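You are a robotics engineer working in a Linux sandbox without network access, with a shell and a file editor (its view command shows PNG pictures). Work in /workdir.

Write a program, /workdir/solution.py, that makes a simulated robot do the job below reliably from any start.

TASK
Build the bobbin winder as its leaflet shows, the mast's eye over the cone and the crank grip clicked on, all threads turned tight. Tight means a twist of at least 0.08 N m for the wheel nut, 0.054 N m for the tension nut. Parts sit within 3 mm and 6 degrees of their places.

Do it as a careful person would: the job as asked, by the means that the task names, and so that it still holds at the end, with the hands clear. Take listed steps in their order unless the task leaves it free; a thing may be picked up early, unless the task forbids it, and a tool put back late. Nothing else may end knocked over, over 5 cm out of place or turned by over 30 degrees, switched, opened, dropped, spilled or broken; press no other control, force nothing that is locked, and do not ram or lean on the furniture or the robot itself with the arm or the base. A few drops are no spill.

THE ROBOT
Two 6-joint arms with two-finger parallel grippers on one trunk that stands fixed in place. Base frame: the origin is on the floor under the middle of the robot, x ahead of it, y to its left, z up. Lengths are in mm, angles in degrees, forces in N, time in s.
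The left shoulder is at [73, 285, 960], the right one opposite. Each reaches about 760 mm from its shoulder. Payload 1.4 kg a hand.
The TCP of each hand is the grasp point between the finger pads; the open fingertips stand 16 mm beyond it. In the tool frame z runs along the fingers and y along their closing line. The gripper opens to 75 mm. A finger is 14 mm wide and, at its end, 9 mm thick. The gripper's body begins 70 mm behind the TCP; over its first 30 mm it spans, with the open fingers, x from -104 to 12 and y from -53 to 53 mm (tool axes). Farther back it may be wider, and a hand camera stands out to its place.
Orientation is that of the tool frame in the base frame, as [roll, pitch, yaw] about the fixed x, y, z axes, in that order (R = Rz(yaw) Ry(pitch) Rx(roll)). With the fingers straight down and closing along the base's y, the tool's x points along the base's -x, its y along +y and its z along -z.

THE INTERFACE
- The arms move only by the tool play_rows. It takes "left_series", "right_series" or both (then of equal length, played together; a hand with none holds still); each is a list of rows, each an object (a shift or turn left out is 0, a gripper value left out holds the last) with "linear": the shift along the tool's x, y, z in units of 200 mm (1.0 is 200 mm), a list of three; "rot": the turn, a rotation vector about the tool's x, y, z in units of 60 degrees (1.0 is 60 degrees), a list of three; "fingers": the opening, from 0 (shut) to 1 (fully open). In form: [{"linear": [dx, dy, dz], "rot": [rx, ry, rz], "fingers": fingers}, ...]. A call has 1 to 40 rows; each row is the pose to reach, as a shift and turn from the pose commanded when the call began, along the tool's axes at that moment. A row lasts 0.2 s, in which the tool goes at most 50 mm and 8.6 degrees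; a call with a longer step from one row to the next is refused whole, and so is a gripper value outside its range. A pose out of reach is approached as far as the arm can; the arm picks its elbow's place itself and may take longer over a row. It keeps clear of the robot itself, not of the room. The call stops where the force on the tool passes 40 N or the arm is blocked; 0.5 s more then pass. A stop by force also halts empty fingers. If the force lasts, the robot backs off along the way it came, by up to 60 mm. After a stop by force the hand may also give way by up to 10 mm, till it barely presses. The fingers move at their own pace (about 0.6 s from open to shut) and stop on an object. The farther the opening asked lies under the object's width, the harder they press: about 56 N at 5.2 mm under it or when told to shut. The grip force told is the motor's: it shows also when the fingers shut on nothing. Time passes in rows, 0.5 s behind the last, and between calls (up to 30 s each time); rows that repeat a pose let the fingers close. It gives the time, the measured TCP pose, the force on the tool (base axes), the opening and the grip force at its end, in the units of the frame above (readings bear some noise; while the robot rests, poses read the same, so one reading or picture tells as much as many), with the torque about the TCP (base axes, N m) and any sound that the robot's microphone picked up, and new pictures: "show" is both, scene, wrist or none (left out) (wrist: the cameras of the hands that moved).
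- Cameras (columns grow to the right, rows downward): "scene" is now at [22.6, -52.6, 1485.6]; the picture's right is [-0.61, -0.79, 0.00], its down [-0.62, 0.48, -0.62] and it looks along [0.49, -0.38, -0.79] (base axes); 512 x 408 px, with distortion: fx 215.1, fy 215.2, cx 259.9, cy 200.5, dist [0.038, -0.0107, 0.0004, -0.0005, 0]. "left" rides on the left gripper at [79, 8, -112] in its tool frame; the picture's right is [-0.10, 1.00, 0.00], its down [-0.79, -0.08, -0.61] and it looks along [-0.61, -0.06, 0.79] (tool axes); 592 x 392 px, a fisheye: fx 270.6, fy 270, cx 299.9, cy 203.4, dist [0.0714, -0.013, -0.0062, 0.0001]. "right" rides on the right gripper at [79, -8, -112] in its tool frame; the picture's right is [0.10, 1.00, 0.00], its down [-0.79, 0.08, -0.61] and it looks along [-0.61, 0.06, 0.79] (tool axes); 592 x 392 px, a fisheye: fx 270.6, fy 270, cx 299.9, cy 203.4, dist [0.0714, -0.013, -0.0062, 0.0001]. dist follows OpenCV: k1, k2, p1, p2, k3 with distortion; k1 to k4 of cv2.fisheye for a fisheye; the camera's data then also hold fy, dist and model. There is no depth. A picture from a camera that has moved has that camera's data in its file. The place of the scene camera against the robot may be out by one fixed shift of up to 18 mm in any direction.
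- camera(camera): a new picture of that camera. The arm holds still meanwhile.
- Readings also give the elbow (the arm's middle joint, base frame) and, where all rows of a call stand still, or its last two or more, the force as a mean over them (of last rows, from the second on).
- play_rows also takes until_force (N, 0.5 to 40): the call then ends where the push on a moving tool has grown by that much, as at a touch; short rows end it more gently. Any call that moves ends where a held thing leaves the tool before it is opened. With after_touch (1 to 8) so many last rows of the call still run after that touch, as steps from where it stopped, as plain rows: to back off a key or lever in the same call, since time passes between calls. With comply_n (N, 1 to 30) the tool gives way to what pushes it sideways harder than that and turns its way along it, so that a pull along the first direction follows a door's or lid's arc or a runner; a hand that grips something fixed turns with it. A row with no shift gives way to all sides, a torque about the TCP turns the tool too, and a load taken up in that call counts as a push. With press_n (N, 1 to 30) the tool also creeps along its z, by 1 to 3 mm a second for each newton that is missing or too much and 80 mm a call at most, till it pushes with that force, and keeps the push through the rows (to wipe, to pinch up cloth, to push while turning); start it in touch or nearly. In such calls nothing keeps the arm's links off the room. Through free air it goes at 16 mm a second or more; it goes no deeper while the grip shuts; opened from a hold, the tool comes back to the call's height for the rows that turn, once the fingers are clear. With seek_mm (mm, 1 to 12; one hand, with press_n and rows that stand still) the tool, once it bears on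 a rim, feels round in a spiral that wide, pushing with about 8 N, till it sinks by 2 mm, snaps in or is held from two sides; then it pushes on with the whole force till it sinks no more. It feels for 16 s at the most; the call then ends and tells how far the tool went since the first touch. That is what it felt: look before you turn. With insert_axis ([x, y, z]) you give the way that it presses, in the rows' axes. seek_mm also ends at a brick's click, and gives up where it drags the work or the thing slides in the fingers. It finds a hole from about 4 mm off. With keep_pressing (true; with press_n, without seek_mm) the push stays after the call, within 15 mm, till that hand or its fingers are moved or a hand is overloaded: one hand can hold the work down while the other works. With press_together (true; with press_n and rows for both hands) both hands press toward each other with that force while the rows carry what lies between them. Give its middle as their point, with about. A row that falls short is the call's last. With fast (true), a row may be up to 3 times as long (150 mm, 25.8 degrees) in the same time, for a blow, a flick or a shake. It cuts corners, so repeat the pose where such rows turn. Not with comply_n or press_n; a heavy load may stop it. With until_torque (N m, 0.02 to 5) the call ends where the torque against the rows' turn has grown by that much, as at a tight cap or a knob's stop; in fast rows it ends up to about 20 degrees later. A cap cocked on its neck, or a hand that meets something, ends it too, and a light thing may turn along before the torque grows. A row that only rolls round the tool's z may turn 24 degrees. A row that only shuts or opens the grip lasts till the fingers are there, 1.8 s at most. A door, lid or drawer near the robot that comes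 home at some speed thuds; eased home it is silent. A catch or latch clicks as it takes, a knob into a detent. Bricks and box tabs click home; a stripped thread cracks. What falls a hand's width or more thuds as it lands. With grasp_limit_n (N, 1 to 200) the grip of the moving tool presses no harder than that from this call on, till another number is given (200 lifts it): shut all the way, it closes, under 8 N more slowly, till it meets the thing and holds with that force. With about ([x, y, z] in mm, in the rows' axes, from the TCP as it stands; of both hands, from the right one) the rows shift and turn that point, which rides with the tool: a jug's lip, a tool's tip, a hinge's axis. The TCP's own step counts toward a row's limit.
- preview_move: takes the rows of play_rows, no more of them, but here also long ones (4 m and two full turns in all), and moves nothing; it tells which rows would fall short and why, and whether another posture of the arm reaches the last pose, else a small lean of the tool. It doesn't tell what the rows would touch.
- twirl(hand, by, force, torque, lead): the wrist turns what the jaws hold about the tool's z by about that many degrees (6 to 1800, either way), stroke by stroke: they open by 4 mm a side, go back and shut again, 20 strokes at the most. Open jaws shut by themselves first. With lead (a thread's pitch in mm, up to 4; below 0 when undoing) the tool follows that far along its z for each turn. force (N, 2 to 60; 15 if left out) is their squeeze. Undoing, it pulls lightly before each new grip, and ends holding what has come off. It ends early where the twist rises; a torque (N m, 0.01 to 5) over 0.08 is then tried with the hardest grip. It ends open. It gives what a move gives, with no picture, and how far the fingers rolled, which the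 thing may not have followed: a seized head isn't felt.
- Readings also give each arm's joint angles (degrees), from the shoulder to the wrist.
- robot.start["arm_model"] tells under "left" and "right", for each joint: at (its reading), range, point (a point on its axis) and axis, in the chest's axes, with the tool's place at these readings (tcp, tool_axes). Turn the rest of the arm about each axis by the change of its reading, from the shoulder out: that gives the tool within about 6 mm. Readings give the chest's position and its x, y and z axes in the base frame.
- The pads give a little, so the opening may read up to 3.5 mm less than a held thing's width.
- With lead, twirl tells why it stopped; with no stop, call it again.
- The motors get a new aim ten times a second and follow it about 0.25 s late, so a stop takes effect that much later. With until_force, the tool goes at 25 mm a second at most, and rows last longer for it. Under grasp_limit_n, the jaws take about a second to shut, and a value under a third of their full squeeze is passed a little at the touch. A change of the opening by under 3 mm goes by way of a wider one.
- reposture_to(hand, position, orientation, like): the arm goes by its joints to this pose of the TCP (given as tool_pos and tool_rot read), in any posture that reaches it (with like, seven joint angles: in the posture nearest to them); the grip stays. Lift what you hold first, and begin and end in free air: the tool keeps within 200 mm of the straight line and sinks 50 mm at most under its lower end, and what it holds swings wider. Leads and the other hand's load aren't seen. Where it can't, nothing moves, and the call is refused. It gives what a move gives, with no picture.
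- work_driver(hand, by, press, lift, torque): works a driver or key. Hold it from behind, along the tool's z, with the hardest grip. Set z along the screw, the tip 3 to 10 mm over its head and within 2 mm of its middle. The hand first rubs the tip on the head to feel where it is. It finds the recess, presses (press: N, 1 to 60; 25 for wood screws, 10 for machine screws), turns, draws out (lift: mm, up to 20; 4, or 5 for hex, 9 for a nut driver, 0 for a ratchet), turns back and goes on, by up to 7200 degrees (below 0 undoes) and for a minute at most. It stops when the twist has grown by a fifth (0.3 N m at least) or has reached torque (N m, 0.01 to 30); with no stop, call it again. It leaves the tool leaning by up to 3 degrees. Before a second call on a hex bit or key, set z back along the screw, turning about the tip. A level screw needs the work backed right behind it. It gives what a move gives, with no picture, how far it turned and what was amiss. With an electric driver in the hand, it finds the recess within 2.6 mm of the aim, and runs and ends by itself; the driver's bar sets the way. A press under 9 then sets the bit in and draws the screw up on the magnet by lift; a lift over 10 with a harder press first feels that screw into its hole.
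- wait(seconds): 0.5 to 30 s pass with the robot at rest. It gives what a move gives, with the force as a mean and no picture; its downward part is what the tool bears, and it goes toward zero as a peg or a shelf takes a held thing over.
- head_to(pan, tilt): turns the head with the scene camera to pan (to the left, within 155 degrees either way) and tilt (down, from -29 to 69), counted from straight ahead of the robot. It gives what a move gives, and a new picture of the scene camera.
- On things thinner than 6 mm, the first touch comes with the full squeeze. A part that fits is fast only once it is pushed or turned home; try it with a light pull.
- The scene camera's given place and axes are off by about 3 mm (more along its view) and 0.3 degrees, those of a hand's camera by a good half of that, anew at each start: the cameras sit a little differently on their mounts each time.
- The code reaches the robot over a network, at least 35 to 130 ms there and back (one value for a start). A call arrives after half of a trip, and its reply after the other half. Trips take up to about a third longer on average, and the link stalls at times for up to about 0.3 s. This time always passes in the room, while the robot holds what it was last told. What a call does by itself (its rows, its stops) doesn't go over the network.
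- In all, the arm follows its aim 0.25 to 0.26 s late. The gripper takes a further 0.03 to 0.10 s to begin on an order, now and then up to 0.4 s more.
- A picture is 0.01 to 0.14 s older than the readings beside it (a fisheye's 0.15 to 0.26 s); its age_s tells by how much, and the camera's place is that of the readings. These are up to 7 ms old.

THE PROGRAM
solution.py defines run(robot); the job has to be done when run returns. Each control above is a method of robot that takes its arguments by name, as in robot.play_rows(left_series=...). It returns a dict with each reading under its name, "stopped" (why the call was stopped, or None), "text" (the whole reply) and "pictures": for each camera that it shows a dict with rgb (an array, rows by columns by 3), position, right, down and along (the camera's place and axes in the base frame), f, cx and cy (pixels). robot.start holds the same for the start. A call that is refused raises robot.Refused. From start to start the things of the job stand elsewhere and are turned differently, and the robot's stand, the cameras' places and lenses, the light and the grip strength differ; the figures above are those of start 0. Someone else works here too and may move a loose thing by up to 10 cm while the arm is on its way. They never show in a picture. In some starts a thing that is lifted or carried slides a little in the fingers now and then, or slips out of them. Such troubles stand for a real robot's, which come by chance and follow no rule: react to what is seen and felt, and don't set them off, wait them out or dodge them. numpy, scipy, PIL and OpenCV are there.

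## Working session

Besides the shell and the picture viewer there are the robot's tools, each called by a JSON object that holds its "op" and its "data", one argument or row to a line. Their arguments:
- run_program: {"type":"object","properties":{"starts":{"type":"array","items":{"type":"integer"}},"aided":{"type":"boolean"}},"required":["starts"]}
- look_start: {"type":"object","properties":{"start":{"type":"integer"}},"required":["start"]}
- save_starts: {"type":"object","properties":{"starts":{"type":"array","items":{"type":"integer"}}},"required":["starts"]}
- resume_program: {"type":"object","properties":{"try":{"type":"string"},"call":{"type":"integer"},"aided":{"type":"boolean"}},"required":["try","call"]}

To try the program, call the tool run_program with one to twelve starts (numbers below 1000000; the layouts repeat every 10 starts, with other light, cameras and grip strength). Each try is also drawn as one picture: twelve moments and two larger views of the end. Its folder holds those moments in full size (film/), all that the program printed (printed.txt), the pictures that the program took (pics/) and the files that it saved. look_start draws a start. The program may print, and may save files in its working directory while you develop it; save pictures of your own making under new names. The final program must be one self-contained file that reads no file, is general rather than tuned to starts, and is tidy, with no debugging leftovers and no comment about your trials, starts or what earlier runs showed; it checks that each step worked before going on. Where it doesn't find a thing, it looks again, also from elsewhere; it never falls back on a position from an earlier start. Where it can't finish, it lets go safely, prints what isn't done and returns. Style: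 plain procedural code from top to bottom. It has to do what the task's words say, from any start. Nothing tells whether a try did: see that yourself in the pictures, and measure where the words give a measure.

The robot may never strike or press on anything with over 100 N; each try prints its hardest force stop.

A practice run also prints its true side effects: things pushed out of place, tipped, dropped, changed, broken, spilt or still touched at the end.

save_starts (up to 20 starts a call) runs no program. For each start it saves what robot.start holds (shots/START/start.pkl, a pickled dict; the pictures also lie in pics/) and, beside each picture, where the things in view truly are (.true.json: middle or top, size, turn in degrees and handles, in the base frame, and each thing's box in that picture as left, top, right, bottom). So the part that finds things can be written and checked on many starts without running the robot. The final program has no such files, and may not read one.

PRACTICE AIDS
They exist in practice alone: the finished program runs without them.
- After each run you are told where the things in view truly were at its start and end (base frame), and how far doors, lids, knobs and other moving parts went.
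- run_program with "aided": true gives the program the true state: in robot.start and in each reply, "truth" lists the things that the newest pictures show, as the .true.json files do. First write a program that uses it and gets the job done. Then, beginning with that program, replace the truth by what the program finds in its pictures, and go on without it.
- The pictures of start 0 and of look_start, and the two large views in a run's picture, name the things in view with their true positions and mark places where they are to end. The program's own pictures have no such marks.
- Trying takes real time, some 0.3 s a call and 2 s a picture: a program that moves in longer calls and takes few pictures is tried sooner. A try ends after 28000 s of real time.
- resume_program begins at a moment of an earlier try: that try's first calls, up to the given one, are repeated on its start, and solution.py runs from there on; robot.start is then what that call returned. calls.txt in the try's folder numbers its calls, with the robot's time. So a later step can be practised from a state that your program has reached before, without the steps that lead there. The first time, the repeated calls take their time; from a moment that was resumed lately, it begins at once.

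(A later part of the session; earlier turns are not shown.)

```bash
cd /workdir; cat src/c_arm.py
```

```text
# ------------------------------------------------------------------ the arms

# Joints, in degrees: azimuth, shoulder, elbow, wrist pitch, wrist yaw and roll.
JOINT_LOW = np.array([-120, -80, 28, -84, -83, -113.0])
JOINT_HIGH = np.array([120, 110, 160, 84, 83, 113.0])
UPPER_ARM, FOREARM, FOREARM_CRANK, WRIST = 264.0, 252.24, 13.76, 74.0
FLANGE_TO_TCP = shift(-44, 0, -166.3) @ turn("y", 180)
SAG = np.array([0, 0.25, -0.14, 0.3, 1.1, 0])       # degrees per 100 mm of the hand's lever

# An arm's faults: offsets of its six joints, the turn and shift of its camera, the lean of its foot.
USUAL_FAULT = np.array([0, -1.7, 1.5, -1.4, 0, 0, 0, 0, 0, 0, 0, 0, 0, -0.5])
FAULT_SPREAD = np.array([0.9, 1.2, 0.9, 1.5, 1.8, 2.2, 0.25, 0.25, 0.25, 1.6, 1.6, 2.2, 0.8, 1.0])
AS_READ = np.zeros(14)


def other(hand):
    return HANDS[hand == "left"]


def shoulder(hand):
    return np.array([60.0, 300.0 if hand == "left" else -300.0, 960.0])


def root(hand, fault):
    fault = job.arms[hand].fault if fault is None else fault
    return shift(*shoulder(hand)) @ turn("x", fault[..., 12]) @ turn("y", fault[..., 13])


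def links(hand, q, fault=None):
    """The frames of the six joints and, last, of the tool."""
    q = np.moveaxis(np.asarray(q, float), -1, 0)
    frames = [root(hand, fault) @ turn("z", q[0])]
    for offset, axis, angle in (((20, 0, 0), "y", q[1]), ((0, 0, UPPER_ARM), "y", q[2] - 90),
                                ((245, 0, 60), "y", q[3] - 90), ((0, 0, -WRIST), "x", q[4]), ((0, 0, 0), "z", q[5])):
        frames.append(frames[-1] @ shift(*offset) @ turn(axis, angle))
    return frames + [frames[-1] @ FLANGE_TO_TCP]


def tool_at(hand, q, fault=None):
    return links(hand, q, fault)[-1]


def joints_for(hand, T, fault=None):
    """The angles of the links that put the tool at T, or stretch toward it."""
    flange = inv(root(hand, fault)) @ T @ inv(FLANGE_TO_TCP)
    centre = flange[..., :3, 3]
    azimuth = heading(centre)
    M = turn("z", -azimuth) @ flange
    pitch = np.arctan2(M[..., 0, 2], M[..., 2, 2])
    out = np.hypot(centre[..., 0], centre[..., 1]) + WRIST * np.sin(pitch) - 20
    high = centre[..., 2] + WRIST * np.cos(pitch)
    bend = np.arccos(np.clip((out ** 2 + high ** 2 - UPPER_ARM ** 2 - FOREARM ** 2) / (2 * UPPER_ARM * FOREARM), -1, 1))
    upper = np.degrees(np.arctan2(out, high) - np.arctan2(FOREARM * np.sin(bend), UPPER_ARM + FOREARM * np.cos(bend)))
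    elbow = np.degrees(bend) + FOREARM_CRANK
    return np.stack([azimuth, upper, elbow, np.degrees(pitch) - upper - elbow + 180,
                     -np.degrees(np.arcsin(np.clip(M[..., 1, 2], -1, 1))), heading(M[..., 1, 1::-1])], -1)


def jacobian(hand, q, point):
    """How far a point of the tool moves for one degree of each joint (6 x 3)."""
    frames = links(hand, q)
    place = (frames[-1] @ np.r_[point, 1])[..., :3]
    return np.radians(np.stack([np.cross(F[..., :3, axis], place - F[..., :3, 3])
                                for F, axis in zip(frames, (2, 1, 1, 1, 0, 2))], -2))


def levers(hand, q):
    """The lever of the hand's weight about each joint, in units of 100 mm."""
    return -np.degrees(jacobian(hand, q, (-44, 0, -130))[..., 2]) / 100


def bend(hand, q, play=0.0, fault=None):
    """How far the links truly lie from the joint readings."""
    fault = job.arms[hand].fault if fault is None else fault
    return fault[..., :6] + SAG * levers(hand, q) + np.r_[play, 0, 0, 0, 0, 0]


def tool(hand):
    """Where the tool truly is."""
    arm = job.arms[hand]
    return tool_at(hand, arm.q + bend(hand, arm.q, arm.play))


def room_in_joints(hand, q):
    """Degrees from these true joints to the nearest limit; negative where the pose is out of reach. A stretched elbow gains little."""
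    q = q - job.arms[hand].fault[:6]
    return np.minimum((q - JOINT_LOW) * (1, 1, 0.4, 1, 1, 1), JOINT_HIGH - q).min(-1)


def within_reach(q):
    """The nearest joints inside their limits; the shoulder and the wrist make up for an elbow that can't stretch so far."""
    stretch = np.maximum(JOINT_LOW[2] + 0.5 - q[..., 2:3], 0)
    return np.clip(q + stretch * (0, -0.5, 1, -0.5, 0, 0), JOINT_LOW + 0.3, JOINT_HIGH - 0.3)


def pointing(yaw, tilt):
    """The tool's orientation with the fingers down, tilted forward toward the direction yaw."""
    return turn("z", yaw) @ turn("y", 180 - np.asarray(tilt))


# ------------------------------------------------------------------ keeping clear

# Balls that fill the hand: x, y, z and radius in the tool frame; a finger's y counts from its pad.
FINGER_BALLS = np.array([(x, r, z, r) for z, r, xs in (
    (11.5, 4.5, (2.5, -2.5)), (5, 4.5, (2.5, -2.5)), (-1, 4.5, (2.5, -6, -14, -22, -30.5)), (-10, 4.5, (2.5, -8, -19, -30)),
    (-21, 7.5, (0.5, -15, -31, -46.5)), (-43, 11, (-2, -25, -48, -72)), (-58, 13, (-3, -31, -60, -88))) for x in xs])
FINGER_STEPS = [(-34, 3), (-52, -15), (-80, -35), (-97, -48)]      # x and z of the corners that stand out behind a fingertip
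HAND_BALLS = np.array([(x, y, -86, 18) for x in (-89, -61, -33, -4) for y in (-38, -13, 13, 38)]
                      + [(-44, 0, -122, 48), (-44, 0, -166, 45), (25, 0, -130, 12), (55, 0, -126, 14), (87, 0, -120, 26)])


def part_balls(shape):
    balls = []
    for s in shape:
        z = np.linspace(s.z[0], s.z[-1], int((s.z[-1] - s.z[0]) / 8) + 2)
        r = np.interp(z, s.z, s.r) + s.half.max()
        for height, radius in zip(z, r):
            angles = np.radians(np.arange(0, 360, 30 if radius > 15 else 90 if radius > 6 else 360))
            ball = min(radius, 6)
            rim = (radius - ball) * np.column_stack([np.cos(angles), np.sin(angles), 0 * angles]) + height * UP
            balls.append(np.column_stack([apply(s.T, rim), np.full(len(rim), ball)]))
    return np.vstack(balls)


def hand_balls(width, load=None):
    """The balls of a hand at this opening, with a load (shape, pose in the hand) if given."""
    finger = FINGER_BALLS + [0, width / 2, 0, 0]
    balls = [finger, finger * [1, -1, 1, 1], HAND_BALLS]
    return np.vstack(balls + ([part_balls(placed(*load))] if load else []))


def arm_balls(hand, q, in_hand):
    """Middles (pose, ball, 3) and radii of the balls that fill an arm at these true joints."""
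    frames = links(hand, q)
    elbow, wrist = frames[2][..., None, :3, 3], frames[3][..., None, :3, 3]
    forearm = elbow + np.linspace(0, 1, 6)[:, None] * (wrist - elbow)
    motor = apply(frames[3], [(50, 0, -WRIST)])
    return (np.concatenate([apply(frames[-1], in_hand[:, :3]), forearm, motor], -2),
            np.r_[in_hand[:, 3], np.full(6, 55), 48])


def load_of(hand):
    part = job.arms[hand].holds
    return (part.shape, part.in_hand) if part else None


def slabs_of(solids):
    """Rounded slabs (inverse pose, half sides, corner radius, half height, padding) that fill these padded solids."""
    return [(inv(s.T @ shift(0, 0, (s.z[i] + s.z[i + 1]) / 2)), s.half, max(s.r[i:i + 2]), (s.z[i + 1] - s.z[i]) / 2, pad)
            for s, pad in solids for i in range(len(s.z) - 1) if s.z[i + 1] - s.z[i] > 0.5]


def ball_slabs(middles, radii):
    return [(shift(*-middle), np.zeros(2), 0, 0, radius) for middle, radius in zip(middles, radii)]


def obstacles(hand=None, skip=(), room=True, parked=False):
    """The slabs of the room, the things that aren't held or skipped and, given a hand, the other arm."""
    solids = job.room + job.unknown if room else []
    for thing in job.things:
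        if thing.T is not None and not any(thing is t for t in list(skip) + [arm.holds for arm in job.arms.values()]):
            solids += [(s, 0.0) for s in placed(thing.shape, thing.T)]
    slabs = slabs_of(solids)
    if hand:
        hand = other(hand)
        middles, radii = arm_balls(hand, joints_for(hand, parking(hand) if parked else tool(hand)), hand_balls(75, load_of(hand)))
        slabs += ball_slabs(middles, radii + np.where(radii > 15, 12, 3))
    return slabs


def clearance(middles, radii, slabs, enough=40.0):
    """For each pose and each slab, the least gap between the pose's balls and that slab, up to enough."""
    flat, count = middles.reshape(-1, 3), len(radii)
    gaps, radii = np.full((len(slabs), len(flat) // count), enough), np.resize(radii, len(flat))
    low, high = (flat - radii[:, None]).min(0) - enough, (flat + radii[:, None]).max(0) + enough
    for least, (back, half, corner, tall, pad) in zip(gaps, slabs):
        centre = -back[:3, 3] @ back[:3, :3]
        extent = abs(back[:3, :3].T) @ np.r_[half + corner, tall] + pad
        if np.any(centre - extent > high) or np.any(centre + extent < low):
            continue
        near = np.flatnonzero(abs(flat[:, 2] - centre[2]) < extent[2] + radii + enough)
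        local = abs(apply(back, flat[near]))
        side = local[:, :2] - half
        out = np.hypot(*np.maximum(side, 0).T) + np.minimum(np.maximum(*side.T), 0) - corner
        over = local[:, 2] - tall
        gap = np.hypot(np.maximum(out, 0), np.maximum(over, 0)) + np.minimum(np.maximum(out, over), 0)
        np.minimum.at(least, near // count, gap - pad - radii[near])
    return gaps.T.reshape(middles.shape[:-2] + (len(slabs),))


def gaps_at(hand, tools, width, slabs, load=None):
    """The arm's gaps to the slabs at each of these tool poses; -99 where it can't reach."""
    q = joints_for(hand, tools)
    reached = room_in_joints(hand, q) > 0
    gaps = np.full(reached.shape + (len(slabs),), -99.0)
    if reached.any():
        gaps[reached] = clearance(*arm_balls(hand, q[reached], hand_balls(width, load)), slabs)
    return gaps


def find_path(hand, goal, width):
    """True joints from here to goal, through as few free points as it takes, or None."""
    start, slabs = joints_for(hand, tool(hand)), obstacles(hand)
    balls = hand_balls(max(width, job.arms[hand].width), load_of(hand))
    ends, radii = arm_balls(hand, np.array([start, goal]), balls)
    end_gaps = clearance(ends, radii, slabs)

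    def free(a, b, margin):
        middles, _ = arm_balls(hand, np.linspace(a, b, int(abs(b - a).max() / 1.5) + 2), balls)
        away = norm(middles[:, None, 0] - ends[:, 0], axis=-1)[..., None]
        return np.all(clearance(middles, radii, slabs) > np.minimum((end_gaps + margin / 180 * away).min(1) - 2, margin))

    if free(start, goal, 22):
        return [start, goal]
    for count, margin, raised in ((1, 22, False), (2, 22, True), (2, 22, False), (2, 12, True), (2, 12, False), (3, 8, False)):
        share = np.sort(job.rng.uniform(0, 1, (150, count, 1)), 1)
        scatter = job.rng.uniform(0.3, 1.6, (150, 1, 1)) * job.rng.normal([0, -12, 3, 0, 0, 0], [7, 10, 12, 14, 7, 12], (150, count, 6))
        ways = start + share * (goal - start) + scatter
        if raised:
            ways = joints_for(hand, pose(place=job.rng.normal([-15, 0, 90], [35, 35, 40], (150, 2, 3))) @ tool_at(hand, [start, goal]))
        ways = np.clip(ways, JOINT_LOW + 5, JOINT_HIGH - 5)
        ways = ways[clearance(*arm_balls(hand, ways, balls), slabs).min((1, 2)) > margin]
        paths = sorted(([start, *way, goal] for way in ways), key=lambda p: norm(np.diff(p, axis=0), axis=1).sum())
        for path in paths[:40]:
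            if all(free(a, b, margin) for a, b in zip(path, path[1:])):
                return path
    return None


# ------------------------------------------------------------------ moving

FRICTION = np.array([0.23, 0.36, 0.28, 0.22, 0.22, 0.2])       # degrees by which a link trails its aim
DROOP = np.array([0, 0, -0.1, 0, 0, 0])
STIFFNESS = np.array([1.4, 1.4, 1.4, 0.175, 0.175, 0.175])      # N m per degree
BACKLASH = 0.11


class Trouble(Exception):
    """A step did not go as planned."""


def reading(reply, hand):
    return pose(Rotation.from_euler("xyz", reply[hand + "_tool_rot"], degrees=True).as_matrix(), reply[hand + "_tool_pos"])


def note_aim(hand, T):
    """Notes that the robot's commanded pose has become T."""
    arm = job.arms[hand]
    arm.aim, arm.goal, arm.led, arm.way = T, tool(hand), arm.q, np.zeros(6)


def note_readings(reply):
    for hand, arm in job.arms.items():
        q = joints_for(hand, reading(reply, hand), AS_READ)
        if arm.q is not None:
            arm.play = np.clip(arm.play - (q - arm.q)[0], -BACKLASH, BACKLASH)
        arm.q, arm.width = q, reply[hand + "_grip_width"]
        if arm.aim is None or reply.get("stopped"):
            note_aim(hand, reading(reply, hand))
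    job.heard += [line for line in reply["text"].splitlines() if line.startswith("heard")]
    job.reply = reply
    return reply


def call(control, **arguments):
    try:
        return note_readings(getattr(job.robot, control)(**arguments))
    except job.robot.Refused as refusal:
        raise Trouble(f"{control} was refused: {refusal}") from refusal


def take_over(hand):
    """Commands the pose that the arm has reached. Rows count from the commanded pose, and a stop leaves that only roughly known."""
    reply = job.reply
    try:
        call("reposture_to", hand=hand, position=reply[hand + "_tool_pos"], orientation=reply[hand + "_tool_rot"],
             like=reply[hand + "_joint angles"])
    except Trouble:
        return
    note_aim(hand, reading(reply, hand))


def play(hand, aims, width=None, **options):
    """Plays one row for each set of joint aims; steps that are too long for a row are split."""
    arm, poses = job.arms[hand], []
    for T in tool_at(hand, within_reach(np.array(aims)), AS_READ):
        last = poses[-1] if poses else arm.aim
        step = step_of(inv(last) @ T)
        count = int(max(norm(step[:3]) / 8, norm(step[3:]) / 46)) + 1
        poses += [last @ motion(step * (i + 1) / count) for i in range(count)]
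    for first in range(0, len(poses), 40):
        steps = step_of(inv(arm.aim) @ np.array(poses[first:first + 40]))
        rows = [{"linear": (s[3:] / 200).tolist(), "rot": (s[:3] / 60).tolist()} for s in steps]
        if width is not None:
            for row in rows:
                row["fingers"] = float(np.clip(width / 75, 0, 1))
        arm.aim = poses[first:first + 40][-1]
        reply = call("play_rows", **{hand + "_series": rows}, **options)
        if "out of reach" in reply["text"] and not reply["stopped"]:
            note_aim(hand, reading(reply, hand))
            take_over(hand)
            reply = {**reply, "stopped": "a pose was out of reach"}
        if reply["stopped"]:
            break
    return reply


def yielding(hand, q, point, forces):
    """The degrees by which the joints give way to a force on a point of the tool."""
    return np.sum(np.degrees(jacobian(hand, q, point)) * forces[..., None, :], -1) / 1000 / STIFFNESS


def force_through(hand, true, width=None, **options):
    """Aims at these joints in turn, ahead of their friction, whatever the tool meets; it presses about 0.5 N per mm."""
    arm, aims = job.arms[hand], []
    carried = yielding(hand, true, arm.holds.in_hand[:3, 3], WEIGHTS.get(arm.holds.kind, 0.05) * UP) if arm.holds else 0 * true
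    for q, extra in zip(true - bend(hand, true - bend(hand, true)), carried):
        arm.way, arm.led = np.clip(arm.way + (q - arm.led) / 0.06, -1, 1), q
        aims.append(q + extra + DROOP + FRICTION * arm.way)
    arm.goal = tool_at(hand, true[-1])
    return play(hand, [*aims, aims[-1]], width, **options)


def follow(hand, true, width=None):
    """Leads the links through these angles in free air."""
    arm = job.arms[hand]
    reply = force_through(hand, true, width)
    if reply["stopped"]:
        raise Trouble(f"the {hand} arm was stopped: {reply['stopped']}")
    if norm((tool(hand) - arm.goal)[:3, 3]) > 22:
        take_over(hand)
        raise Trouble(f"something holds the {hand} arm back")


def line(hand, start, end, step):
    """Joints along the straight way between two tool poses, about step mm apart."""
    turning, moving = step_of(inv(start) @ end)[:3], end[:3, 3] - start[:3, 3]
    count = int(max(norm(moving) / step, norm(turning) / (0.25 * step + 1))) + 1
    share = np.arange(1, count + 1)[:, None] / count
    true = joints_for(hand, pose(place=share * moving) @ start @ motion(share * np.r_[turning, 0, 0, 0]))
    if not np.all(room_in_joints(hand, true) > -2.5):
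        raise Trouble(f"the {hand} arm can't reach that far")
    return true


def slide(hand, T, step=12.0, width=None):
    follow(hand, line(hand, tool(hand), T, step), width)


def way_down(hand, T, rise):
    """Joints that come straight down to T from rise mm above it, after each has taken up its friction."""
    true = joints_for(hand, shift(0, 0, np.linspace(rise, 0, int(rise / 1.5) + 2)) @ T)
    swerve = np.maximum(0.4 - abs(true[2] - true[0]), 0) * np.sign(true[-1] - true[0] + 0.01)
    true[:2] -= [swerve, swerve / 2]
    return np.vstack([line(hand, tool(hand), shift(0, 0, rise - 1) @ T, 8), true[:1], true])


def arrive(hand, T, within=1.3):
    aim = T
    for _ in range(3):
        follow(hand, way_down(hand, aim, 6))
        miss = (T - tool(hand))[:3, 3]
        if norm(miss) < within:
            return
        aim = shift(*np.clip(0.8 * miss, -1.5, 1.5)) @ aim


def press(hand, T, step=2.5):
    return force_through(hand, line(hand, job.arms[hand].goal, T, step))


def loaded(hand, tools, point, forces):
    """Joints to aim at, so that a point of the tool pushes with these forces when the tool is at these poses."""
    q = joints_for(hand, tools)
    return q + yielding(hand, q, point, forces)


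def push_down(hand, point, newtons):
    return force_through(hand, loaded(hand, tool(hand), point, -newtons * np.minimum(np.linspace(0.15, 1.3, 9), 1)[:, None] * UP))


def land(hand, T, point, newtons):
    """Comes down on the pose T, in which this point of the tool should touch something, and presses straight down."""
    near = way_down(hand, shift(0, 0, 1.5) @ T, 4)
    force_through(hand, np.vstack([near, near[[-1, -1]], loaded(hand, T, point, -newtons * np.array([0.3, 0.6, 1, 1, 1])[:, None] * UP)]))


def relax(hand):
    """Stops pressing."""
    arm = job.arms[hand]
    arm.goal, arm.led, arm.way = tool(hand), arm.q, np.zeros(6)
    play(hand, [arm.q + DROOP] * 2)


def go(hand, T, width=None):
    """Takes the tool to T on a free way."""
    take_over(hand)
    goal = joints_for(hand, T)
    path = find_path(hand, goal, width or 0) if room_in_joints(hand, goal) > -1.5 else None
    if path is None:
        raise Trouble(f"no free way for the {hand} arm")
    rows = []
    for a, b in zip(path, path[1:]):
        tools = tool_at(hand, np.linspace(a, b, 9))
        steps = step_of(inv(tools[:-1]) @ tools[1:])
        count = int(max(norm(steps[:, :3], axis=1).sum() / 5.5, norm(steps[:, 3:], axis=1).sum() / 26)) + 2
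        share = np.arange(1, count + 1) / count
        rows.append(a + (share - 0.09 * np.sin(2 * np.pi * share))[:, None] * (b - a))
    follow(hand, np.vstack(rows), width)


def grip(hand, width, force=200.0):
    """Sets the opening; the arm holds still."""
    rows = [{"fingers": float(np.clip(width / 75, 0, 1))}] * 2
    return call("play_rows", **{hand + "_series": rows}, grasp_limit_n=float(force))


def has_hold(hand):
    return job.arms[hand].width > 0.7


def parking(hand):
    return shift(*shoulder(hand) + [170, 0, 50]) @ pointing(0, 12)


def is_parked(hand):
    return norm(tool(hand)[:3, 3] - parking(hand)[:3, 3]) < 25


def park(hand):
    if not is_parked(hand):
        go(hand, parking(hand))


def travel(hand, T, width=None):
    """Takes the tool to T, once the other hand is out of the way."""
    park(other(hand))
    go(hand, T, width)
```

```bash
cd /workdir; cat src/g_plan.py; cat dev/x_drop.py; cat dev/hook.py
```

```text
# ------------------------------------------------------------------ choosing a grasp

# For each kind: its width where it is held, and how far over its foot the fingers' lowest corner may be.
GRIPS = {"washer": (22, [-2]), "wheel": (26, [13]), "wheel nut": (22, [2]), "crank grip": (17, [17]),
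         "spindle": (18, [12]), "tyre": (27, [2]), "bobbin": (20, [1]), "disc": (26, [-2]), "spring": (11, [4]),
         "tension nut": (18, [2]), "rod": (6, [35, 50, 65]), "seat": (20, [10]), "cone": (29, [45, 62]),
         "mast": (4, [48, 70, 95, 120])}
TALL = ("crank grip", "spindle", "spring", "rod", "cone")       # these fall over easily
EYE_HOLD = 60.0     # farther than this from the mast's stem, the fingers hold its flat eye
MAST_ARM_HOLDS = [SHAPES["mast"][2].T @ shift(0, 0, along) for along in (10, 25, 40, EYE_HOLD + 2)]
TILTS, SPINS = np.r_[-150:-20:10, -20:60:5, 60:151:10], np.arange(0, 360, 10.0)
PAD = 9.0           # from the TCP to the middle of the fingertips
MARGIN = 14.0       # by which the fingers open wider than a part
LIFT = 40.0
HOPELESS = 200.0    # a cost at which a move isn't tried


def grasps_of(part, T):
    """Tool poses in the frame of a part at T, by hold and tilt, and by spin."""
    holds = [shift(0, 0, low) for low in GRIPS[part.kind][1]] + (MAST_ARM_HOLDS if part.kind == "mast" else [])
    holds = np.array([hold @ turn("z", heading((T @ hold)[2])) for hold in holds])
    height = 7 * (abs(np.cos(np.radians(TILTS))) + abs(np.sin(np.radians(TILTS))))
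    tilted = shift(0, 0, height) @ pointing(0, TILTS) @ shift(0, 0, -PAD)
    return (holds[:, None, None] @ turn("z", SPINS) @ tilted[:, None]).reshape(-1, len(SPINS), 4, 4)


def off_axis(grasps):
    return norm(apply(grasps, [(0, 0, PAD)])[..., 0, :2], axis=-1)


def over_floor(tools, part):
    """How far the tools must be raised to clear what the part lies on, and how far the fingertips then reach under their middle."""
    half = GRIPS[part.kind][0] / 2
    tips = apply(tools, [(x, side * (half + y), 16) for y in (1, 5 + MARGIN / 2) for side in (1, -1) for x in (7, -7)]
                 + [(x, side * (half + 8 + MARGIN / 2), z) for side in (1, -1) for x, z in FINGER_STEPS])
    middle = apply(tools, [(0, 0, PAD)])[..., 2]
    floor = floor_under(tips, middle + 2, part)
    lift = np.maximum((floor - tips[..., 2]).max(-1), 0)
    higher = np.maximum(tips[..., :2, 2].min(-1), tips[..., 2:4, 2].min(-1))
    return lift, np.maximum(middle[..., 0], floor.max(-1) + 3) - lift - higher


def tools_for(part, T, grasps):
    return shift(0, 0, over_floor(T @ grasps, part)[0]) @ T @ grasps


def backed_off(tools):
    return shift(0, 0, 12) @ tools @ shift(0, 0, -40)


def crowding(middles, radii, slabs):
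    """The cost of coming near the slabs; the first axis counts the poses along one way."""
    return 30 * np.sum(np.exp(-np.maximum(clearance(middles, radii, slabs, 15.0).min(0), -12) / 3) - np.exp(-5), -1)


def opening(part):
    return GRIPS[part.kind][0] + MARGIN


def rate_tools(hand, tools, width, rise, slabs, own=()):
    """The cost of coming to each tool pose at this opening, and of going up from it by rise."""
    ways = np.array([shift(0, 0, 4) @ tools, tools @ shift(0, 0, -18), backed_off(tools)]
                    + [shift(0, 0, up) @ tools for up in np.linspace(0, rise, int(rise / 30) + 2)[1:]])
    q = joints_for(hand, ways)
    room, cost = room_in_joints(hand, q).min(0), np.full(tools.shape[:-2], np.inf)
    fine = (room > 0) & (tools[..., 2, 2] < 0.1)
    for some in np.array_split(np.flatnonzero(fine), fine.sum() // 400 + 1) if fine.any() else ():
        joints, count = q.reshape(len(ways), -1, 6)[:, some], 2 * len(FINGER_BALLS)
        middles, radii = arm_balls(hand, joints, hand_balls(width))
        cost.flat[some] = (crowding(middles[..., :count, :], radii[:count], slabs[1:]) + crowding(middles[:3], radii, own)
                           + crowding(middles[..., count:, :], radii[count:] + 3, slabs)
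                           + np.maximum(8 - room.flat[some], 0) ** 2 / 3 + np.sum((joints[0, :, 4:] / (45, 75)) ** 2, -1))
    return cost


def rate_sight(hand, tools, spots, part):
    """The cost of what stands between the hand's camera and these spots."""
    eyes = (tools @ mount(hand))[..., :3, 3]
    return 1.5 * np.maximum(8 - sight_gaps(eyes, spots[..., None, :], obstacles(skip=[part], room=False)), 0)


def pinch_on_arm(grasps):
    """How far the fingers that shut on the mast's stem would push its arm aside, and so turn it."""
    x, y, z = np.moveaxis(apply(inv(grasps), [(*share * MAST_EYE, MAST_TOP) for share in (0.05, 0.1, 0.15, 0.2, 0.3)]), -1, 0)
    depth = np.max([np.minimum(np.minimum(x - front, 7 - x), end - z) for front, end in FINGER_STEPS], 0)
    return np.clip(depth + 4, 0, abs(y)).max(-1)


def pinch_on_others(part, tools, skip):
    """Whether the fingers that shut on a part would catch another loose thing as well."""
    fingers = hand_balls(GRIPS[part.kind][0])[:2 * len(FINGER_BALLS)]
    loose = obstacles(skip=[part, *skip] + [t for t in job.things if t.kind not in GRIPS or t.seat is not None], room=False)
    return (clearance(apply(tools, fingers[:, :3]), fingers[:, 3], loose, 2.0) < 1.5).any(-1)


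def rate_taking(hand, part, T, skip=(), to_mount=False):
    """The grasps with which a part at T can be taken, and their costs."""
    grasps = grasps_of(part, T)
    if to_mount:
        grasps = grasps[rate_aiming(hand, part, grasps).min(1) < 50]
    lift, bite = over_floor(T @ grasps, part)
    tools, cost, fine = shift(0, 0, lift) @ T @ grasps, np.full(bite.shape, np.inf), bite > 0.3
    cost[fine] = 40 * np.exp(-bite[fine] / 1.2) + rate_tools(
        hand, tools[fine], opening(part), LIFT, obstacles(hand, [part, *skip], parked=True), slabs_of([(s, 0) for s in placed(part.shape, T)]))
    cost += (off_axis(grasps) / 20) ** 2 + 60 * (off_axis(grasps) > EYE_HOLD) * (1 - grasps[..., 2, 1] ** 2)
    if part.kind == "mast":
        cost += (off_axis(grasps) < 5) * 4 * pinch_on_arm(grasps) ** 2
    for missed in part.missed:
        cost += 25 * (norm((tools - missed)[..., :3, :3], axis=(-2, -1)) < 0.6)
    fine = cost < HOPELESS
    if fine.any():
        cost[fine] += rate_sight(hand, tools[fine], apply(tools[fine], [(0, 0, PAD)])[:, 0], part)
        cost[fine] += 70 * pinch_on_others(part, tools[fine], skip)
    if len(part.shape) == 1:
        fine &= cost == cost.min(1, keepdims=True)
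    order = np.argsort(cost[fine])[:200]
    return grasps[fine][order], cost[fine][order]


def rate_aiming(hand, part, grasps):
    """The cost of guiding a part's foot in these grasps: the camera must show it, steeply, but past the fingers and the cone's own top."""
    eye = grasps @ mount(hand)
    slant = np.degrees(np.arccos(unit(eye[..., :3, 3])[..., 2]))
    sideways, down, _ = np.moveaxis(unit(inv(eye)[..., :3, 3]), -1, 0)
    lowest = -0.15 if part.kind == "mast" else 0.15
    return ((slant / 55) ** 8 + (part.kind == "cone") * 2 * np.maximum(25 - slant, 0) + (norm(grasps[..., :3, 3], axis=-1) / 50) ** 2
            + (off_axis(grasps) / 3) ** 2 + 200 * np.maximum(np.maximum(down - lowest, -0.55 - down), np.maximum(abs(sideways) - 0.4, 0)))


def rate_putting(hand, part, grasps, goal):
    """The cost of bringing the part to each of the goal's poses (columns) in each grasp (rows)."""
    tools = goal.poses @ grasps[:, None]
    cost = rate_tools(hand, tools, opening(part), goal.rise, obstacles(hand, [part], parked=True)) + goal.costs
    fine = cost < HOPELESS
    if goal.step and fine.any():
        up = shift(0, 0, goal.step.mouth - goal.step.rest + 4)
        cost[fine] += rate_sight(hand, up @ tools[fine], (up @ goal.poses[0])[:3, 3], part)
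        cost += rate_aiming(hand, part, grasps)[:, None]
    return cost


def with_stroke(cost):
    """Adds to the cost of each spin that of turning on clockwise from it."""
    ahead = np.maximum.accumulate([np.roll(cost, k, -1) for k in range(1, 17)])
    return cost + 0.6 * np.minimum(ahead - np.minimum(cost, HOPELESS), 60).clip(0).mean(0)


def rate_carrying(part, T, goal):
    """For each of the goal's poses, the best plan to bring the part there from T."""
    plans = [Record(cost=np.inf, to=to) for to in goal.poses]
    for hand in HANDS:
        grasps, taking = rate_taking(hand, part, T, to_mount=goal.step and part.kind == "mast")
        if len(grasps):
            putting = rate_putting(hand, part, grasps, goal)
            costs = taking[:, None] + (with_stroke(putting) if goal.step and goal.step.twist else putting)
            for plan, column in zip(plans, costs.T):
                if column.min() < plan.cost:
                    vars(plan).update(cost=column.min(), hand=hand, grasp=grasps[np.argmin(column)])
    return plans


def cheapest(plans):
    return min(plans, key=lambda plan: plan.cost, default=Record(cost=np.inf))


def rate_turning(mast, goal):
    """For each way round that the mast can stand in its socket, the cost of lifting it out and in again until it stands right."""
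    moves = np.array([[plan.cost + 20 for plan in rate_carrying(mast, T, goal)] for T in goal.poses])
    costs = np.array([0, 150, 150, 150.0])
    for _ in range(3):
        costs = np.minimum(costs, (moves + costs).min(1))
    return costs


def goal_of(step, part):
    """The poses in which a step may leave its part, with their costs and the height to come down from."""
    yaws, costs = SPINS, 0.0
    if step.kind == "wheel":
        yaws = np.arange(100.0, 261, 20)
        costs = (abs(wrap(heading(job.base.T[:3, 0]) + yaws - heading(-job.base.T[:3, 3]))) / 60) ** 2
    if step.kind == "mast":
        yaws = np.arange(0, 360, 90.0)
    place = apply(first(step.host).T, (*step.at, step.rest))
    goal = Record(poses=pose(job.base.T[:3, :3], place) @ turn("z", yaws), costs=costs, rise=step.top - step.rest + 15, step=step)
    if step.kind == "mast":
        goal.costs = part.turning = rate_turning(part, goal) if part.turning is None else part.turning
    return goal


def free_places(part, count):
    """A goal of some poses in which the part can rest on the table, away from everything else."""
    rests = turn("z", np.arange(0, 360, 20))
    if part.kind == "mast":
        rests = (rests[:, None] @ shift(-90, 0, 5.6) @ turn("y", 91)
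                 @ turn("z", np.array([94, -94, 120, -120]) - heading(MAST_EYE))).reshape(-1, 4, 4)
    elif part.kind == "rod":
        rests = rests @ on_its_side(part)
    elif not upright(part):
        rests = np.vstack([rests, rests @ on_its_side(part)])
    x, y = np.meshgrid(np.arange(-400, -20, 20.0), np.arange(60 - job.wall, -10, 20.0))
    poses = (job.bench @ shift(x.ravel(), y.ravel(), 0)[:, None] @ rests).reshape(-1, 4, 4)
    poses[:, 2, 3] += TABLE - job.bench[2, 3]
    poses = np.random.default_rng(len(job.sightings)).permutation(poses)[:4000]
    balls = part_balls(part.shape)
    middles = apply(poses, balls[:, :3])
    gaps = clearance(middles, balls[:, 3], obstacles(skip=[part])[1:], 70.0).min(-1)
    reach = np.min([norm(middles.mean(1) - shoulder(hand), axis=-1) for hand in HANDS], 0)
    costs = 40 * np.exp(-gaps / 14) + 100 * (~on_bench(middles, 25).all(1) | (middles[..., 0].min(1) < 270) | (gaps < 12))
    chosen = np.argsort(np.round((costs + ((reach - 460) / 60) ** 2) / 5), kind="stable")[:count]
    raised = (part.kind == "mast") * (apply(poses[chosen], [(*MAST_EYE, MAST_TOP)])[:, 0, 2] > TABLE + 20)
    return Record(poses=poses[chosen], costs=costs[chosen] + 30 * raised, rise=LIFT, step=None)


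def plan_detour(part, goal):
    """The best plan to lay the part down elsewhere; with a goal, its cost includes that of taking the part on from there."""
    plans = sorted(rate_carrying(part, part.T, free_places(part, 100)), key=lambda plan: plan.cost)
    plans = [plan for plan in plans[:40] if plan.cost < min(plans[0].cost + 40, HOPELESS)]
    for plan in plans:
        plan.cost += min(cheapest(rate_carrying(part, plan.to, goal)).cost, HOPELESS) if goal else 0.0
    return cheapest(plans)


def taking_cost(part, T, skip=()):
    return min(np.min(rate_taking(hand, part, T, skip)[1], initial=HOPELESS) for hand in HANDS)


def plan_drag(part):
    """The best plan to set the shut fingertips on a flat part, and to draw it over the table to a handier place."""
    spots = apply(part.T, [(0, 0, part.shape[0].z[-1])])
    if part.kind == "mast":
        spots = apply(part.T, [(0, 0, 36), (0, 0, 22), (*MAST_EYE, MAST_TOP), (0, 0, 8)]) + np.outer((4.5, 4.5, 1, 4.5), UP)
    dislike = 12 * np.arange(len(spots)) + job.rng.uniform(0, 8 * job.attempt, len(spots))
    balls, ways = part_balls(placed(part.shape, part.T)), 80 * turn("z", np.arange(0, 360, 20))[:, :3, 0]
    swept = balls[:, :3] + np.linspace(0.3, 1.1, 4)[:, None, None, None] * ways[:, None]
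    ends = spots.mean(0) + ways
    costs = (crowding(swept, balls[:, 3], obstacles(skip=[part])[1:]) + 200 * ~on_bench(ends, 40)
             + np.min([norm(ends - shoulder(hand), axis=1) for hand in HANDS], 0) / 4
             + 40 * np.exp(-(apply(inv(job.bench), ends)[:, 1] + job.wall) / 60))
    way, plans = ways[np.argmin(costs)], []
    yaw, tilt, roll = (a.ravel() for a in np.meshgrid(range(-60, 61, 15), [0, 15, 30, 40, 45, 50, 55], range(-90, 91, 30)))
    for hand in HANDS:
        turns = pointing(heading(spots[0] - shoulder(hand)) + yaw, tilt) @ turn("z", roll)
        corners = apply(turns, [(x, y, 16) for x in (7, -7) for y in (5, -5)])
        weights = np.exp(corners[..., 2:].min(1, keepdims=True) - corners[..., 2:])
        tools = pose(place=spots[:, None] - 0.03 * way - (weights * corners).sum(1) / weights.sum(1)) @ turns
        slabs = obstacles(hand, [part], parked=True)
        cost = rate_tools(hand, tools, 0, 10, slabs) + rate_tools(hand, shift(*way) @ tools, 0, 10, slabs) + dislike[:, None]
        plans.append(Record(cost=cost.min(), hand=hand, way=way, tool=tools.reshape(-1, 4, 4)[np.argmin(cost)],
                            spot=spots[np.argmin(cost.min(1))]))
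    return cheapest(plans)


def hindrance(part):
    """The loose thing that lies on the part or on the base, or badly hinders taking the part, or None."""
    balls, cost = part_balls(placed(part.shape, part.T)), taking_cost(part, part.T)
    over_base = np.vstack([part_balls(placed([bar((-110, y, 10), (120, y, 10), 6)], job.base.T)) for y in (-48, -24, 0, 24, 48)])
    balls = np.vstack([balls, over_base])
    for thing in sorted(job.things, key=lambda t: t.kind != "mast"):
        if thing is not part and thing.kind in GRIPS and thing.T is not None and thing.seat is None:
            slabs = slabs_of([(s, 0) for s in placed(thing.shape, thing.T)])
            on_top = clearance(balls[:, :3] + np.arange(4, 60, 5)[:, None, None] * UP, balls[:, 3], slabs).min() < 1
            near = norm(middle_of(thing) - middle_of(part)) < 220
            if on_top and not upright(thing) or near and cost > 30 and taking_cost(part, part.T, [thing]) < cost - 25:
                return thing
    return None
PLANS={0:[(0,'mouth'),(4,'topple'),(5,'plate')],1:[(4,'mouth'),(5,'mouth'),(6,'mouth')],2:[(7,'mouth'),(8,'plate'),(9,'mouth')],
 3:[(11,'topple'),(12,'mouth'),(13,'topple')],4:[(11,'mouth'),(12,'plate'),(13,'mouth')],5:[(0,'plate'),(1,'mouth'),(3,'topple')],
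 6:[(0,None),(1,None),(3,'mouth'),(2,'mouth')],7:[(7,None),(8,None),(9,'topple'),(10,'mouth')],8:[(11,'plate'),(4,'plate'),(6,'plate')],9:[(11,'mouth'),(13,'topple'),(4,'topple')]}
class Enough(Exception): pass
_put_on=put_on
def put_on(work):
    mode,job.mode=job.mode,None
    if not mode: return _put_on(work)
    hand,part,step=work.hand,work.part,work.step; rng=job.rng
    if mode=='mouth':
        a=rng.uniform(0,360); r=rng.uniform(7,14); T=tool_over(work,apply(turn('z',a),(r,0,step.top-step.mouth+work.clear)))
    elif mode=='plate':
        spots=[(x,y) for x in range(-110,20,10) for y in range(-30,31,10) if min(norm(np.subtract((x,y),p)) for p in (POST,HOLE,SOCKET,AXLE))>part.shape[0].r.max()+19]
        x,y=spots[rng.integers(len(spots))]; T=shift(*(apply(job.base.T,(x,y,PLATE+18))-work.mouth[:3,3]))@tool_over(work,0*UP)
    else:
        places=free_places(Record(**{**vars(part),'kind':'spring'}),40); best=None
        for P in places.poses:
            for sg in (1,-1):
                G=inv(part.in_hand); Pt=shift(0,0,16+part.shape[0].r.max()*0.5)@P@G@shift(0,0,PAD)@turn('y',sg*42)@shift(0,0,-PAD)
                Pt=shift(0,0,TABLE+12+part.shape[0].r.max()*.6-(Pt@part.in_hand)[2,3])@Pt
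                c=rate_tools(hand,Pt[None],opening(part)+20,30,obstacles(hand,[part],parked=True))[0]
                if best is None or c<best[0]: best=c,Pt
        T=best[1]
    travel(hand,T); was=where(part); grip(hand,min(75,GRIPS[part.kind][0]+30)); 
    slide(hand,shift(0,0,35)@T@shift(0,0,-45),12); grip(hand,0)
    log('DROPPED',part.kind,mode,inb(was).round(0)); job.dropped=part
    raise Trouble('dropped')
def _lim(*a,**k):
    if job.robot.n>560: raise Enough()
wrapf('look_at',None,_lim); wrapf('fit_on',None,_lim)
def _tr(part):
    n=NAMES.get(part.kind,'').rstrip('0'); return [(apply(inv(true_base()),t['centre']).round().tolist(),t['tilt']) for t in job.robot.newest if t['name']==n]
wrapf('find',lambda r,views,th:job.attempt and log('  FOUND',r,th.kind,r and (inb(middle_of_T(th)).round(),round(lean(th.T))),'true',_tr(th)))
def middle_of_T(th): return pose(place=middle_of(th))
wrapf('guesses_about',lambda G,views,th,leads=():job.attempt and log('   guesses',len(views),len(leads),[(round(g.rating,2),inb(g.T).round().astype(int).tolist(),round(lean(g.T))) for g in G[:3]]))
def main(robot):
    wake(robot); get_ready()
    b=job.robot.truth['winder base']['centre']
    lay=min(LAYOUTS,key=lambda k:norm(np.subtract(LAYOUTS[k],b[:2])))
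    try:
        for i,job.mode in PLANS[lay]:
            try: do_step(STEPS[i])
            except Trouble as t: log('GAVE UP',t); recover()
    except Enough: log('ENOUGH')
LAYOUTS={0: [572.0, -241.0], 1: [465.0, 166.0], 2: [544.0, 168.0], 3: [487.0, -197.0], 4: [552.0, 203.0], 5: [486.0, 178.0], 6: [432.0, 217.0], 7: [522.0, -210.0], 8: [523.0, 52.0], 9: [563.0, 168.0]}

# ---- dev only
import pickle as _pk, time as _time, sys as _sys, traceback as _tb, os as _os
np.set_printoptions(precision=2,suppress=True,linewidth=200)
class _Proxy:
    def __init__(s,robot): s.r=robot; s.start=robot.start; s.Refused=robot.Refused; s.n=0; s.f=open('calls.pkl','wb'); s.truth={}; s.note('start',{},robot.start); s.last=robot.start
    def note(s,name,k,r):
        if r.get('truth'): s.newest=r['truth']
        for t in r.get('truth',[]):
            key=t['name']
            if key=='tension disc':
                ds=[k_ for k_ in s.truth if k_.startswith(key)]; near=[k_ for k_ in ds if norm(np.subtract(s.truth[k_]['centre'],t['centre']))<5]
                key=near[0] if near else key+str(len(ds))
            s.truth[key]=t
        rr=dict(r); rr['pictures']={c:{a:b for a,b in p.items() if a!='rgb'} for c,p in r.get('pictures',{}).items()}
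        _pk.dump(('call',s.n,name,k,rr),s.f); s.f.flush(); s.last=r if 'clock' in r else s.last
    def __getattr__(s,name):
        def f(**k):
            s.n+=1; r=getattr(s.r,name)(**k); s.note(name,k,r); return r
        return f
def log(*a):
    t=' '.join(str(round(float(x),2)) if isinstance(x,(float,np.floating)) else str(x) for x in a)
    with open('log.txt','a') as f: f.write(f'[{job.robot.n} {job.robot.last["clock"]:.0f}] {t}\n')
def save(*a): _pk.dump(a,job.robot.f); job.robot.f.flush()
_view_of=view_of
def view_of(picture,hand=None):
    v=_view_of(picture,hand); v.n=job.robot.n; save('view',v.n,{k:x for k,x in vars(v).items() if k not in('rgb','open','slopes','maps','tints')},{h:(a.fault,a.mount) for h,a in job.arms.items()}); return v
_fit=fit
def fit(view,shape,T,spread,search=0.,cover=(),guesses=(np.eye(4),)):
    f=_fit(view,shape,T,spread,search,cover,guesses); name=[k for k,x in SHAPES.items() if x is shape]; f.name=name
    if _sys._getframe(1).f_code.co_name not in _QUIET: save('fit',view.n,name[0] if name else shape,T,f.T,f.score,f.count,view.T,list(cover))
    return f
_QUIET=set()
def checkpoint(tag):
    log('CHECKPOINT',tag); st={k:v for k,v in vars(job).items() if k not in('robot','fa')}
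    _pk.dump((st,job.robot.truth),open(f'ckpt_{job.robot.n}.pkl','wb'))
def restore(robot,path):
    st,truth=_pk.load(open(path,'rb')); vars(job).clear(); vars(job).update(st); job.robot=robot; robot.truth=truth; robot.n=int(path.split('_')[-1][:-4]); robot.newest=[]
    for t in job.things:
        if t.kind in SHAPES and not getattr(t,'own_shape',False): t.shape=SHAPES[t.kind]
_run=globals().get('run')
def run(robot):
    p=_Proxy(robot); job.robot=p; t0=_time.process_time()
    try: (globals().get('main') or _run)(p)
    except Exception: log(_tb.format_exc()); print(_tb.format_exc()[-400:])
    log('END cpu',_time.process_time()-t0)
def sounds(): return [l for l in job.robot.last['text'].split(chr(10)) if not l.startswith(('left','right','chest','head','clock'))]
def resume(robot,run,n):
    restore(robot,_glob.glob(f'/workdir/runs/{run}_*/ckpt_{n}.pkl')[0]); r=robot.wait(seconds=0.5); was={h:a.q for h,a in job.arms.items()}; note_readings(r)
    for h in HANDS:
        if abs(was[h]-job.arms[h].q).max()>0.3: log('resume differs',h,job.arms[h].q-was[h]); take_over(h)
import glob as _glob
```

```bash
cd /workdir; for s in 165 166 168; do echo == $s; grep -E "STEP|PRINT|END|DRAG|DROP|detour| pick |seated" runs/036_start$s/log.txt | cut -c1-170 | head -70; done
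```

```text
== 165
[106 232] STEP washer 0
[111 243]  pick washer left tilt 20 at [ 3.  1. 15.]
[114 248]   see washer pick 0.68 0.83 [ 2.4 -0.6  0.3]
[116 252]   see washer pick 0.72 0.77 [-1.1  1.4  0.9]
[124 265] DROPPED washer plate [-0. 29. 39.]
[124 265] PRINT Trying the washer again: dropped
[130 273] STEP washer 1
[148 312]  pick washer left tilt 25 at [-3.  2. 15.]
[151 317]   see washer pick 0.73 0.85 [0.4 0.3 0.4]
[154 323]   see washer pick 0.67 0.84 [-0.   1.9  0.2]
[175 354]  seated True 1 seen [-0.1  0.2  0.5] true [-0.4  0.7  0.5  0. ]
[175 354] STEP wheel 0
[178 359]  pick wheel left tilt 35 at [ 3. -4. 30.]
[181 363]   see wheel pick 0.64 0.82 [-0.5  0.2  0.4]
[183 367]   see wheel pick 0.68 0.73 [-0.4  0.5  0.1]
[191 380] DROPPED wheel mouth [43. -5. 70.]
[191 380] PRINT Trying the wheel again: dropped
[197 388] STEP wheel 1
[268 548] PRINT Trying the wheel again: the wheel was not found
[274 555] STEP wheel 2
[297 597]  pick wheel left tilt 10 at [ 2.  0. 30.]
[302 614]   see wheel pick 0.35 0.74 [-4.  -2.7  0.5]
[302 614] PRINT Trying the wheel again: the wheel isn't where it was
[308 626] STEP wheel 3
[330 678]  pick wheel left tilt 15 at [ 2.  1. 30.]
[333 686]   see wheel pick 0.35 0.89 [ 1.3  5.3 -1.7]
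[333 686] PRINT Trying the wheel again: the wheel isn't where it was
[339 696] STEP wheel 4
[345 707]  pick wheel left tilt -20 at [-3.  1. 30.]
[348 714]   see wheel pick 0.43 0.76 [-2.9  2.9  0.8]
[352 723]   see wheel pick 0.19 0.75 [-0.  -0.  -0.8]
[386 802]  seated True 2 seen [-0.3 -0.1  2.1] true [0.3 0.  0.  0. ]
[386 802] STEP crank grip 0
[392 811]  pick crank grip left tilt 5 at [ 0.  1. 34.]
[395 815]   see crank grip pick 0.68 0.87 [1.3 0.3 0.1]
[397 818]   see crank grip pick 0.76 0.86 [-0.8 -0.2  0.3]
[405 832] DROPPED crank grip topple [  70. -123.   18.]
[405 832] PRINT Trying the crank grip again: dropped
[411 840] STEP crank grip 1
[433 885]  detour crank grip 26
[433 885]  pick crank grip right tilt 44 at [-6. -1. 34.]
[438 907]   see crank grip pick 0.67 0.9 [ 0.4 -0.1  0.6]
[442 916]   see crank grip pick 0.46 0.89 [ 0.7  0.1 -0.1]
[460 950]  pick crank grip left tilt 5 at [ 1.  0. 34.]
[463 954]   see crank grip pick 0.67 0.88 [0.5 0.2 0.2]
[466 960]   see crank grip pick 0.66 0.89 [-0.2  0.4  0. ]
[480 983] END cpu 210.45
== 166
[97 224] STEP washer 0
[102 236]  pick washer left tilt 25 at [ 4.  0. 15.]
[105 241]   see washer pick 0.75 0.8 [ 2.2 -1.1  1.1]
[107 245]   see washer pick 0.67 0.74 [-1.1  0.4  0.9]
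[126 272]  seated True 1 seen [0.1 0.1 0.6] true [0.5 0.3 0.5 0. ]
[126 272] STEP wheel 0
[129 277]  pick wheel left tilt 30 at [-3.  3. 30.]
[132 280]   see wheel pick 0.72 0.85 [ 0.3  1.4 -0.2]
[135 286]   see wheel pick 0.26 0.76 [ 0.1 -0.3 -0.3]
[155 324]  seated True 1 seen [ 0.1 -0.9  0.4] true [-0.1 -0.4  0.   0. ]
[155 324] STEP crank grip 0
[161 334]  pick crank grip left tilt 5 at [-0.  1. 34.]
[164 337]   see crank grip pick 0.69 0.91 [ 1.2 -0.1 -0.1]
[166 341]   see crank grip pick 0.74 0.89 [-0.6  0.3 -0. ]
[174 352] DROPPED crank grip mouth [32.  7. 69.]
[174 352] PRINT Trying the crank grip again: dropped
[180 359] STEP crank grip 1
[189 372]  seated False 3 seen [ 9.7 -3.   0. ] true [ 9.2 -3.   0.   0. ]
[192 378] STEP crank grip 2
[195 381]  pick crank grip left tilt 5 at [-0.  1. 34.]
[198 386]   see crank grip pick 0.63 0.89 [-0.2 -0.3  0.4]
[201 392]   see crank grip pick 0.34 0.78 [ 0.4 -0.6 -0.2]
[224 430] STEP wheel nut 0
[227 434]  pick wheel nut left tilt 5 at [ 1.  1. 19.]
[230 439]   see wheel nut pick 0.76 0.86 [ 0.3 -0.6 -1.3]
[232 442]   see wheel nut pick 0.65 0.8 [-0.4  0.1 -0.9]
[240 455] DROPPED wheel nut mouth [ 50. -13.  71.]
[240 455] PRINT Trying the wheel nut again: dropped
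[246 462] STEP wheel nut 1
[267 506]  seated False 3 seen [-81.3 -72.5 -40.1] true [-78.7 -67.6 -46.5  90. ]
[272 518] STEP wheel nut 2
[275 524]  detour wheel nut 237
[275 524]  pick wheel nut left tilt 32 at [-8. -1.  7.]
[278 534]   see wheel nut pick 0.55 0.71 [ 1.2 -0.3 -0. ]
[282 543]   see wheel nut pick 0.61 0.7 [-0.6  0.4 -0.1]
[288 556] PRINT Trying the wheel nut again: the fingers missed the wheel nut
[294 564] STEP wheel nut 3
[306 587]  pick wheel nut left tilt 0 at [ 0.  0. 18.]
[309 594]   see wheel nut pick 0.68 0.78 [0.3 1.1 0.3]
[313 603]   see wheel nut pick 0.61 0.81 [-0.8 -0.7 -0.1]
[427 856]  seated True 1 seen [0.2 0.1 0.1] true [-0.1 -0.4  0.5  0. ]
[427 856] END cpu 113.49
== 168
[95 217] STEP rod 0
[109 244]  detour mast 48
[109 244]  pick mast right tilt 42 at [-33. -26. 155.]
[112 259]   see mast pick 0.56 0.89 [ 2.5 -0.5 -0. ]
[114 263]   see mast pick 0.48 0.87 [ 0.7  0.6 -0.7]
[118 271] PRINT Trying the rod again: the fingers missed the mast
[126 286] STEP rod 1
[140 310]  detour mast 61
[140 310]  pick mast right tilt 40 at [-64. -47. 156.]
[143 323]   see mast pick 0.56 0.88 [-0.4  0.2  0.8]
[147 332]   see mast pick 0.48 0.83 [0.4 0.3 0.6]
[161 355]  pick rod right tilt 55 at [ 1.  7. 80.]
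[164 358]   see rod pick 0.74 0.71 [-0.1 -0.3 -0.8]
[167 364]   see rod pick 0.73 0.76 [0.4 0.9 0.1]
[178 386] DROPPED rod plate [-69. -30.  38.]
[178 386] PRINT Trying the rod again: dropped
[186 400] STEP rod 2
[213 477]  pick rod left tilt 15 at [-2.  1. 52.]
[218 490]   see rod pick 0.65 0.85 [ 1.6 -1.1  1.1]
[221 496]   see rod pick 0.3 0.71 [-0.4  0.2  0. ]
[242 536]  seated True 2 seen [-0.1  0.1 -0. ] true [-0.  -0.5 -0.5  0. ]
[242 536] STEP spindle 0
[247 547]  pick spindle right tilt 40 at [-5. -3. 29.]
[250 551]   see spindle pick 0.55 0.26 [-0.1  2.8 -0.2]
[253 557]   see spindle pick 0.48 0.11 [-0.2 -0.9  0.4]
[261 572] DROPPED spindle plate [10.  1. 40.]
[261 572] PRINT Trying the spindle again: dropped
[267 579] STEP spindle 1
[281 610]  pick spindle right tilt 40 at [-6. -1. 29.]
[286 624]   see spindle pick 0.64 0.43 [-0.8 -0.8 -0.3]
[290 633]   see spindle pick 0.41 0.38 [-0.2  0.4 -0. ]
[306 657]  seated True 1 seen [ 0.   0.1 -0.5] true [-0.6 -0.3  0.5  0. ]
[306 657] STEP bobbin 0
[309 662]  pick bobbin right tilt 40 at [-4.  4. 18.]
[312 666]   see bobbin pick 0.76 0.91 [ 0.6 -1.   1.1]
[315 672]   see bobbin pick 0.43 0.75 [-0.6  0.7  0.6]
[323 687] DROPPED bobbin plate [-18.  10.  39.]
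[323 687] PRINT Trying the bobbin again: dropped
[331 702] STEP bobbin 1
[342 723]  pick bobbin right tilt 40 at [-3. -5. 18.]
[345 730]   see bobbin pick 0.87 0.85 [0.  1.4 0.2]
[347 734]   see bobbin pick 0.69 0.6 [-0.7  0.5  0.1]
[364 758]  seated True 1 seen [-0.1 -0.1 -0.5] true [ 0.2 -1.3  0.1  0. ]
[364 758] END cpu 158.68
```

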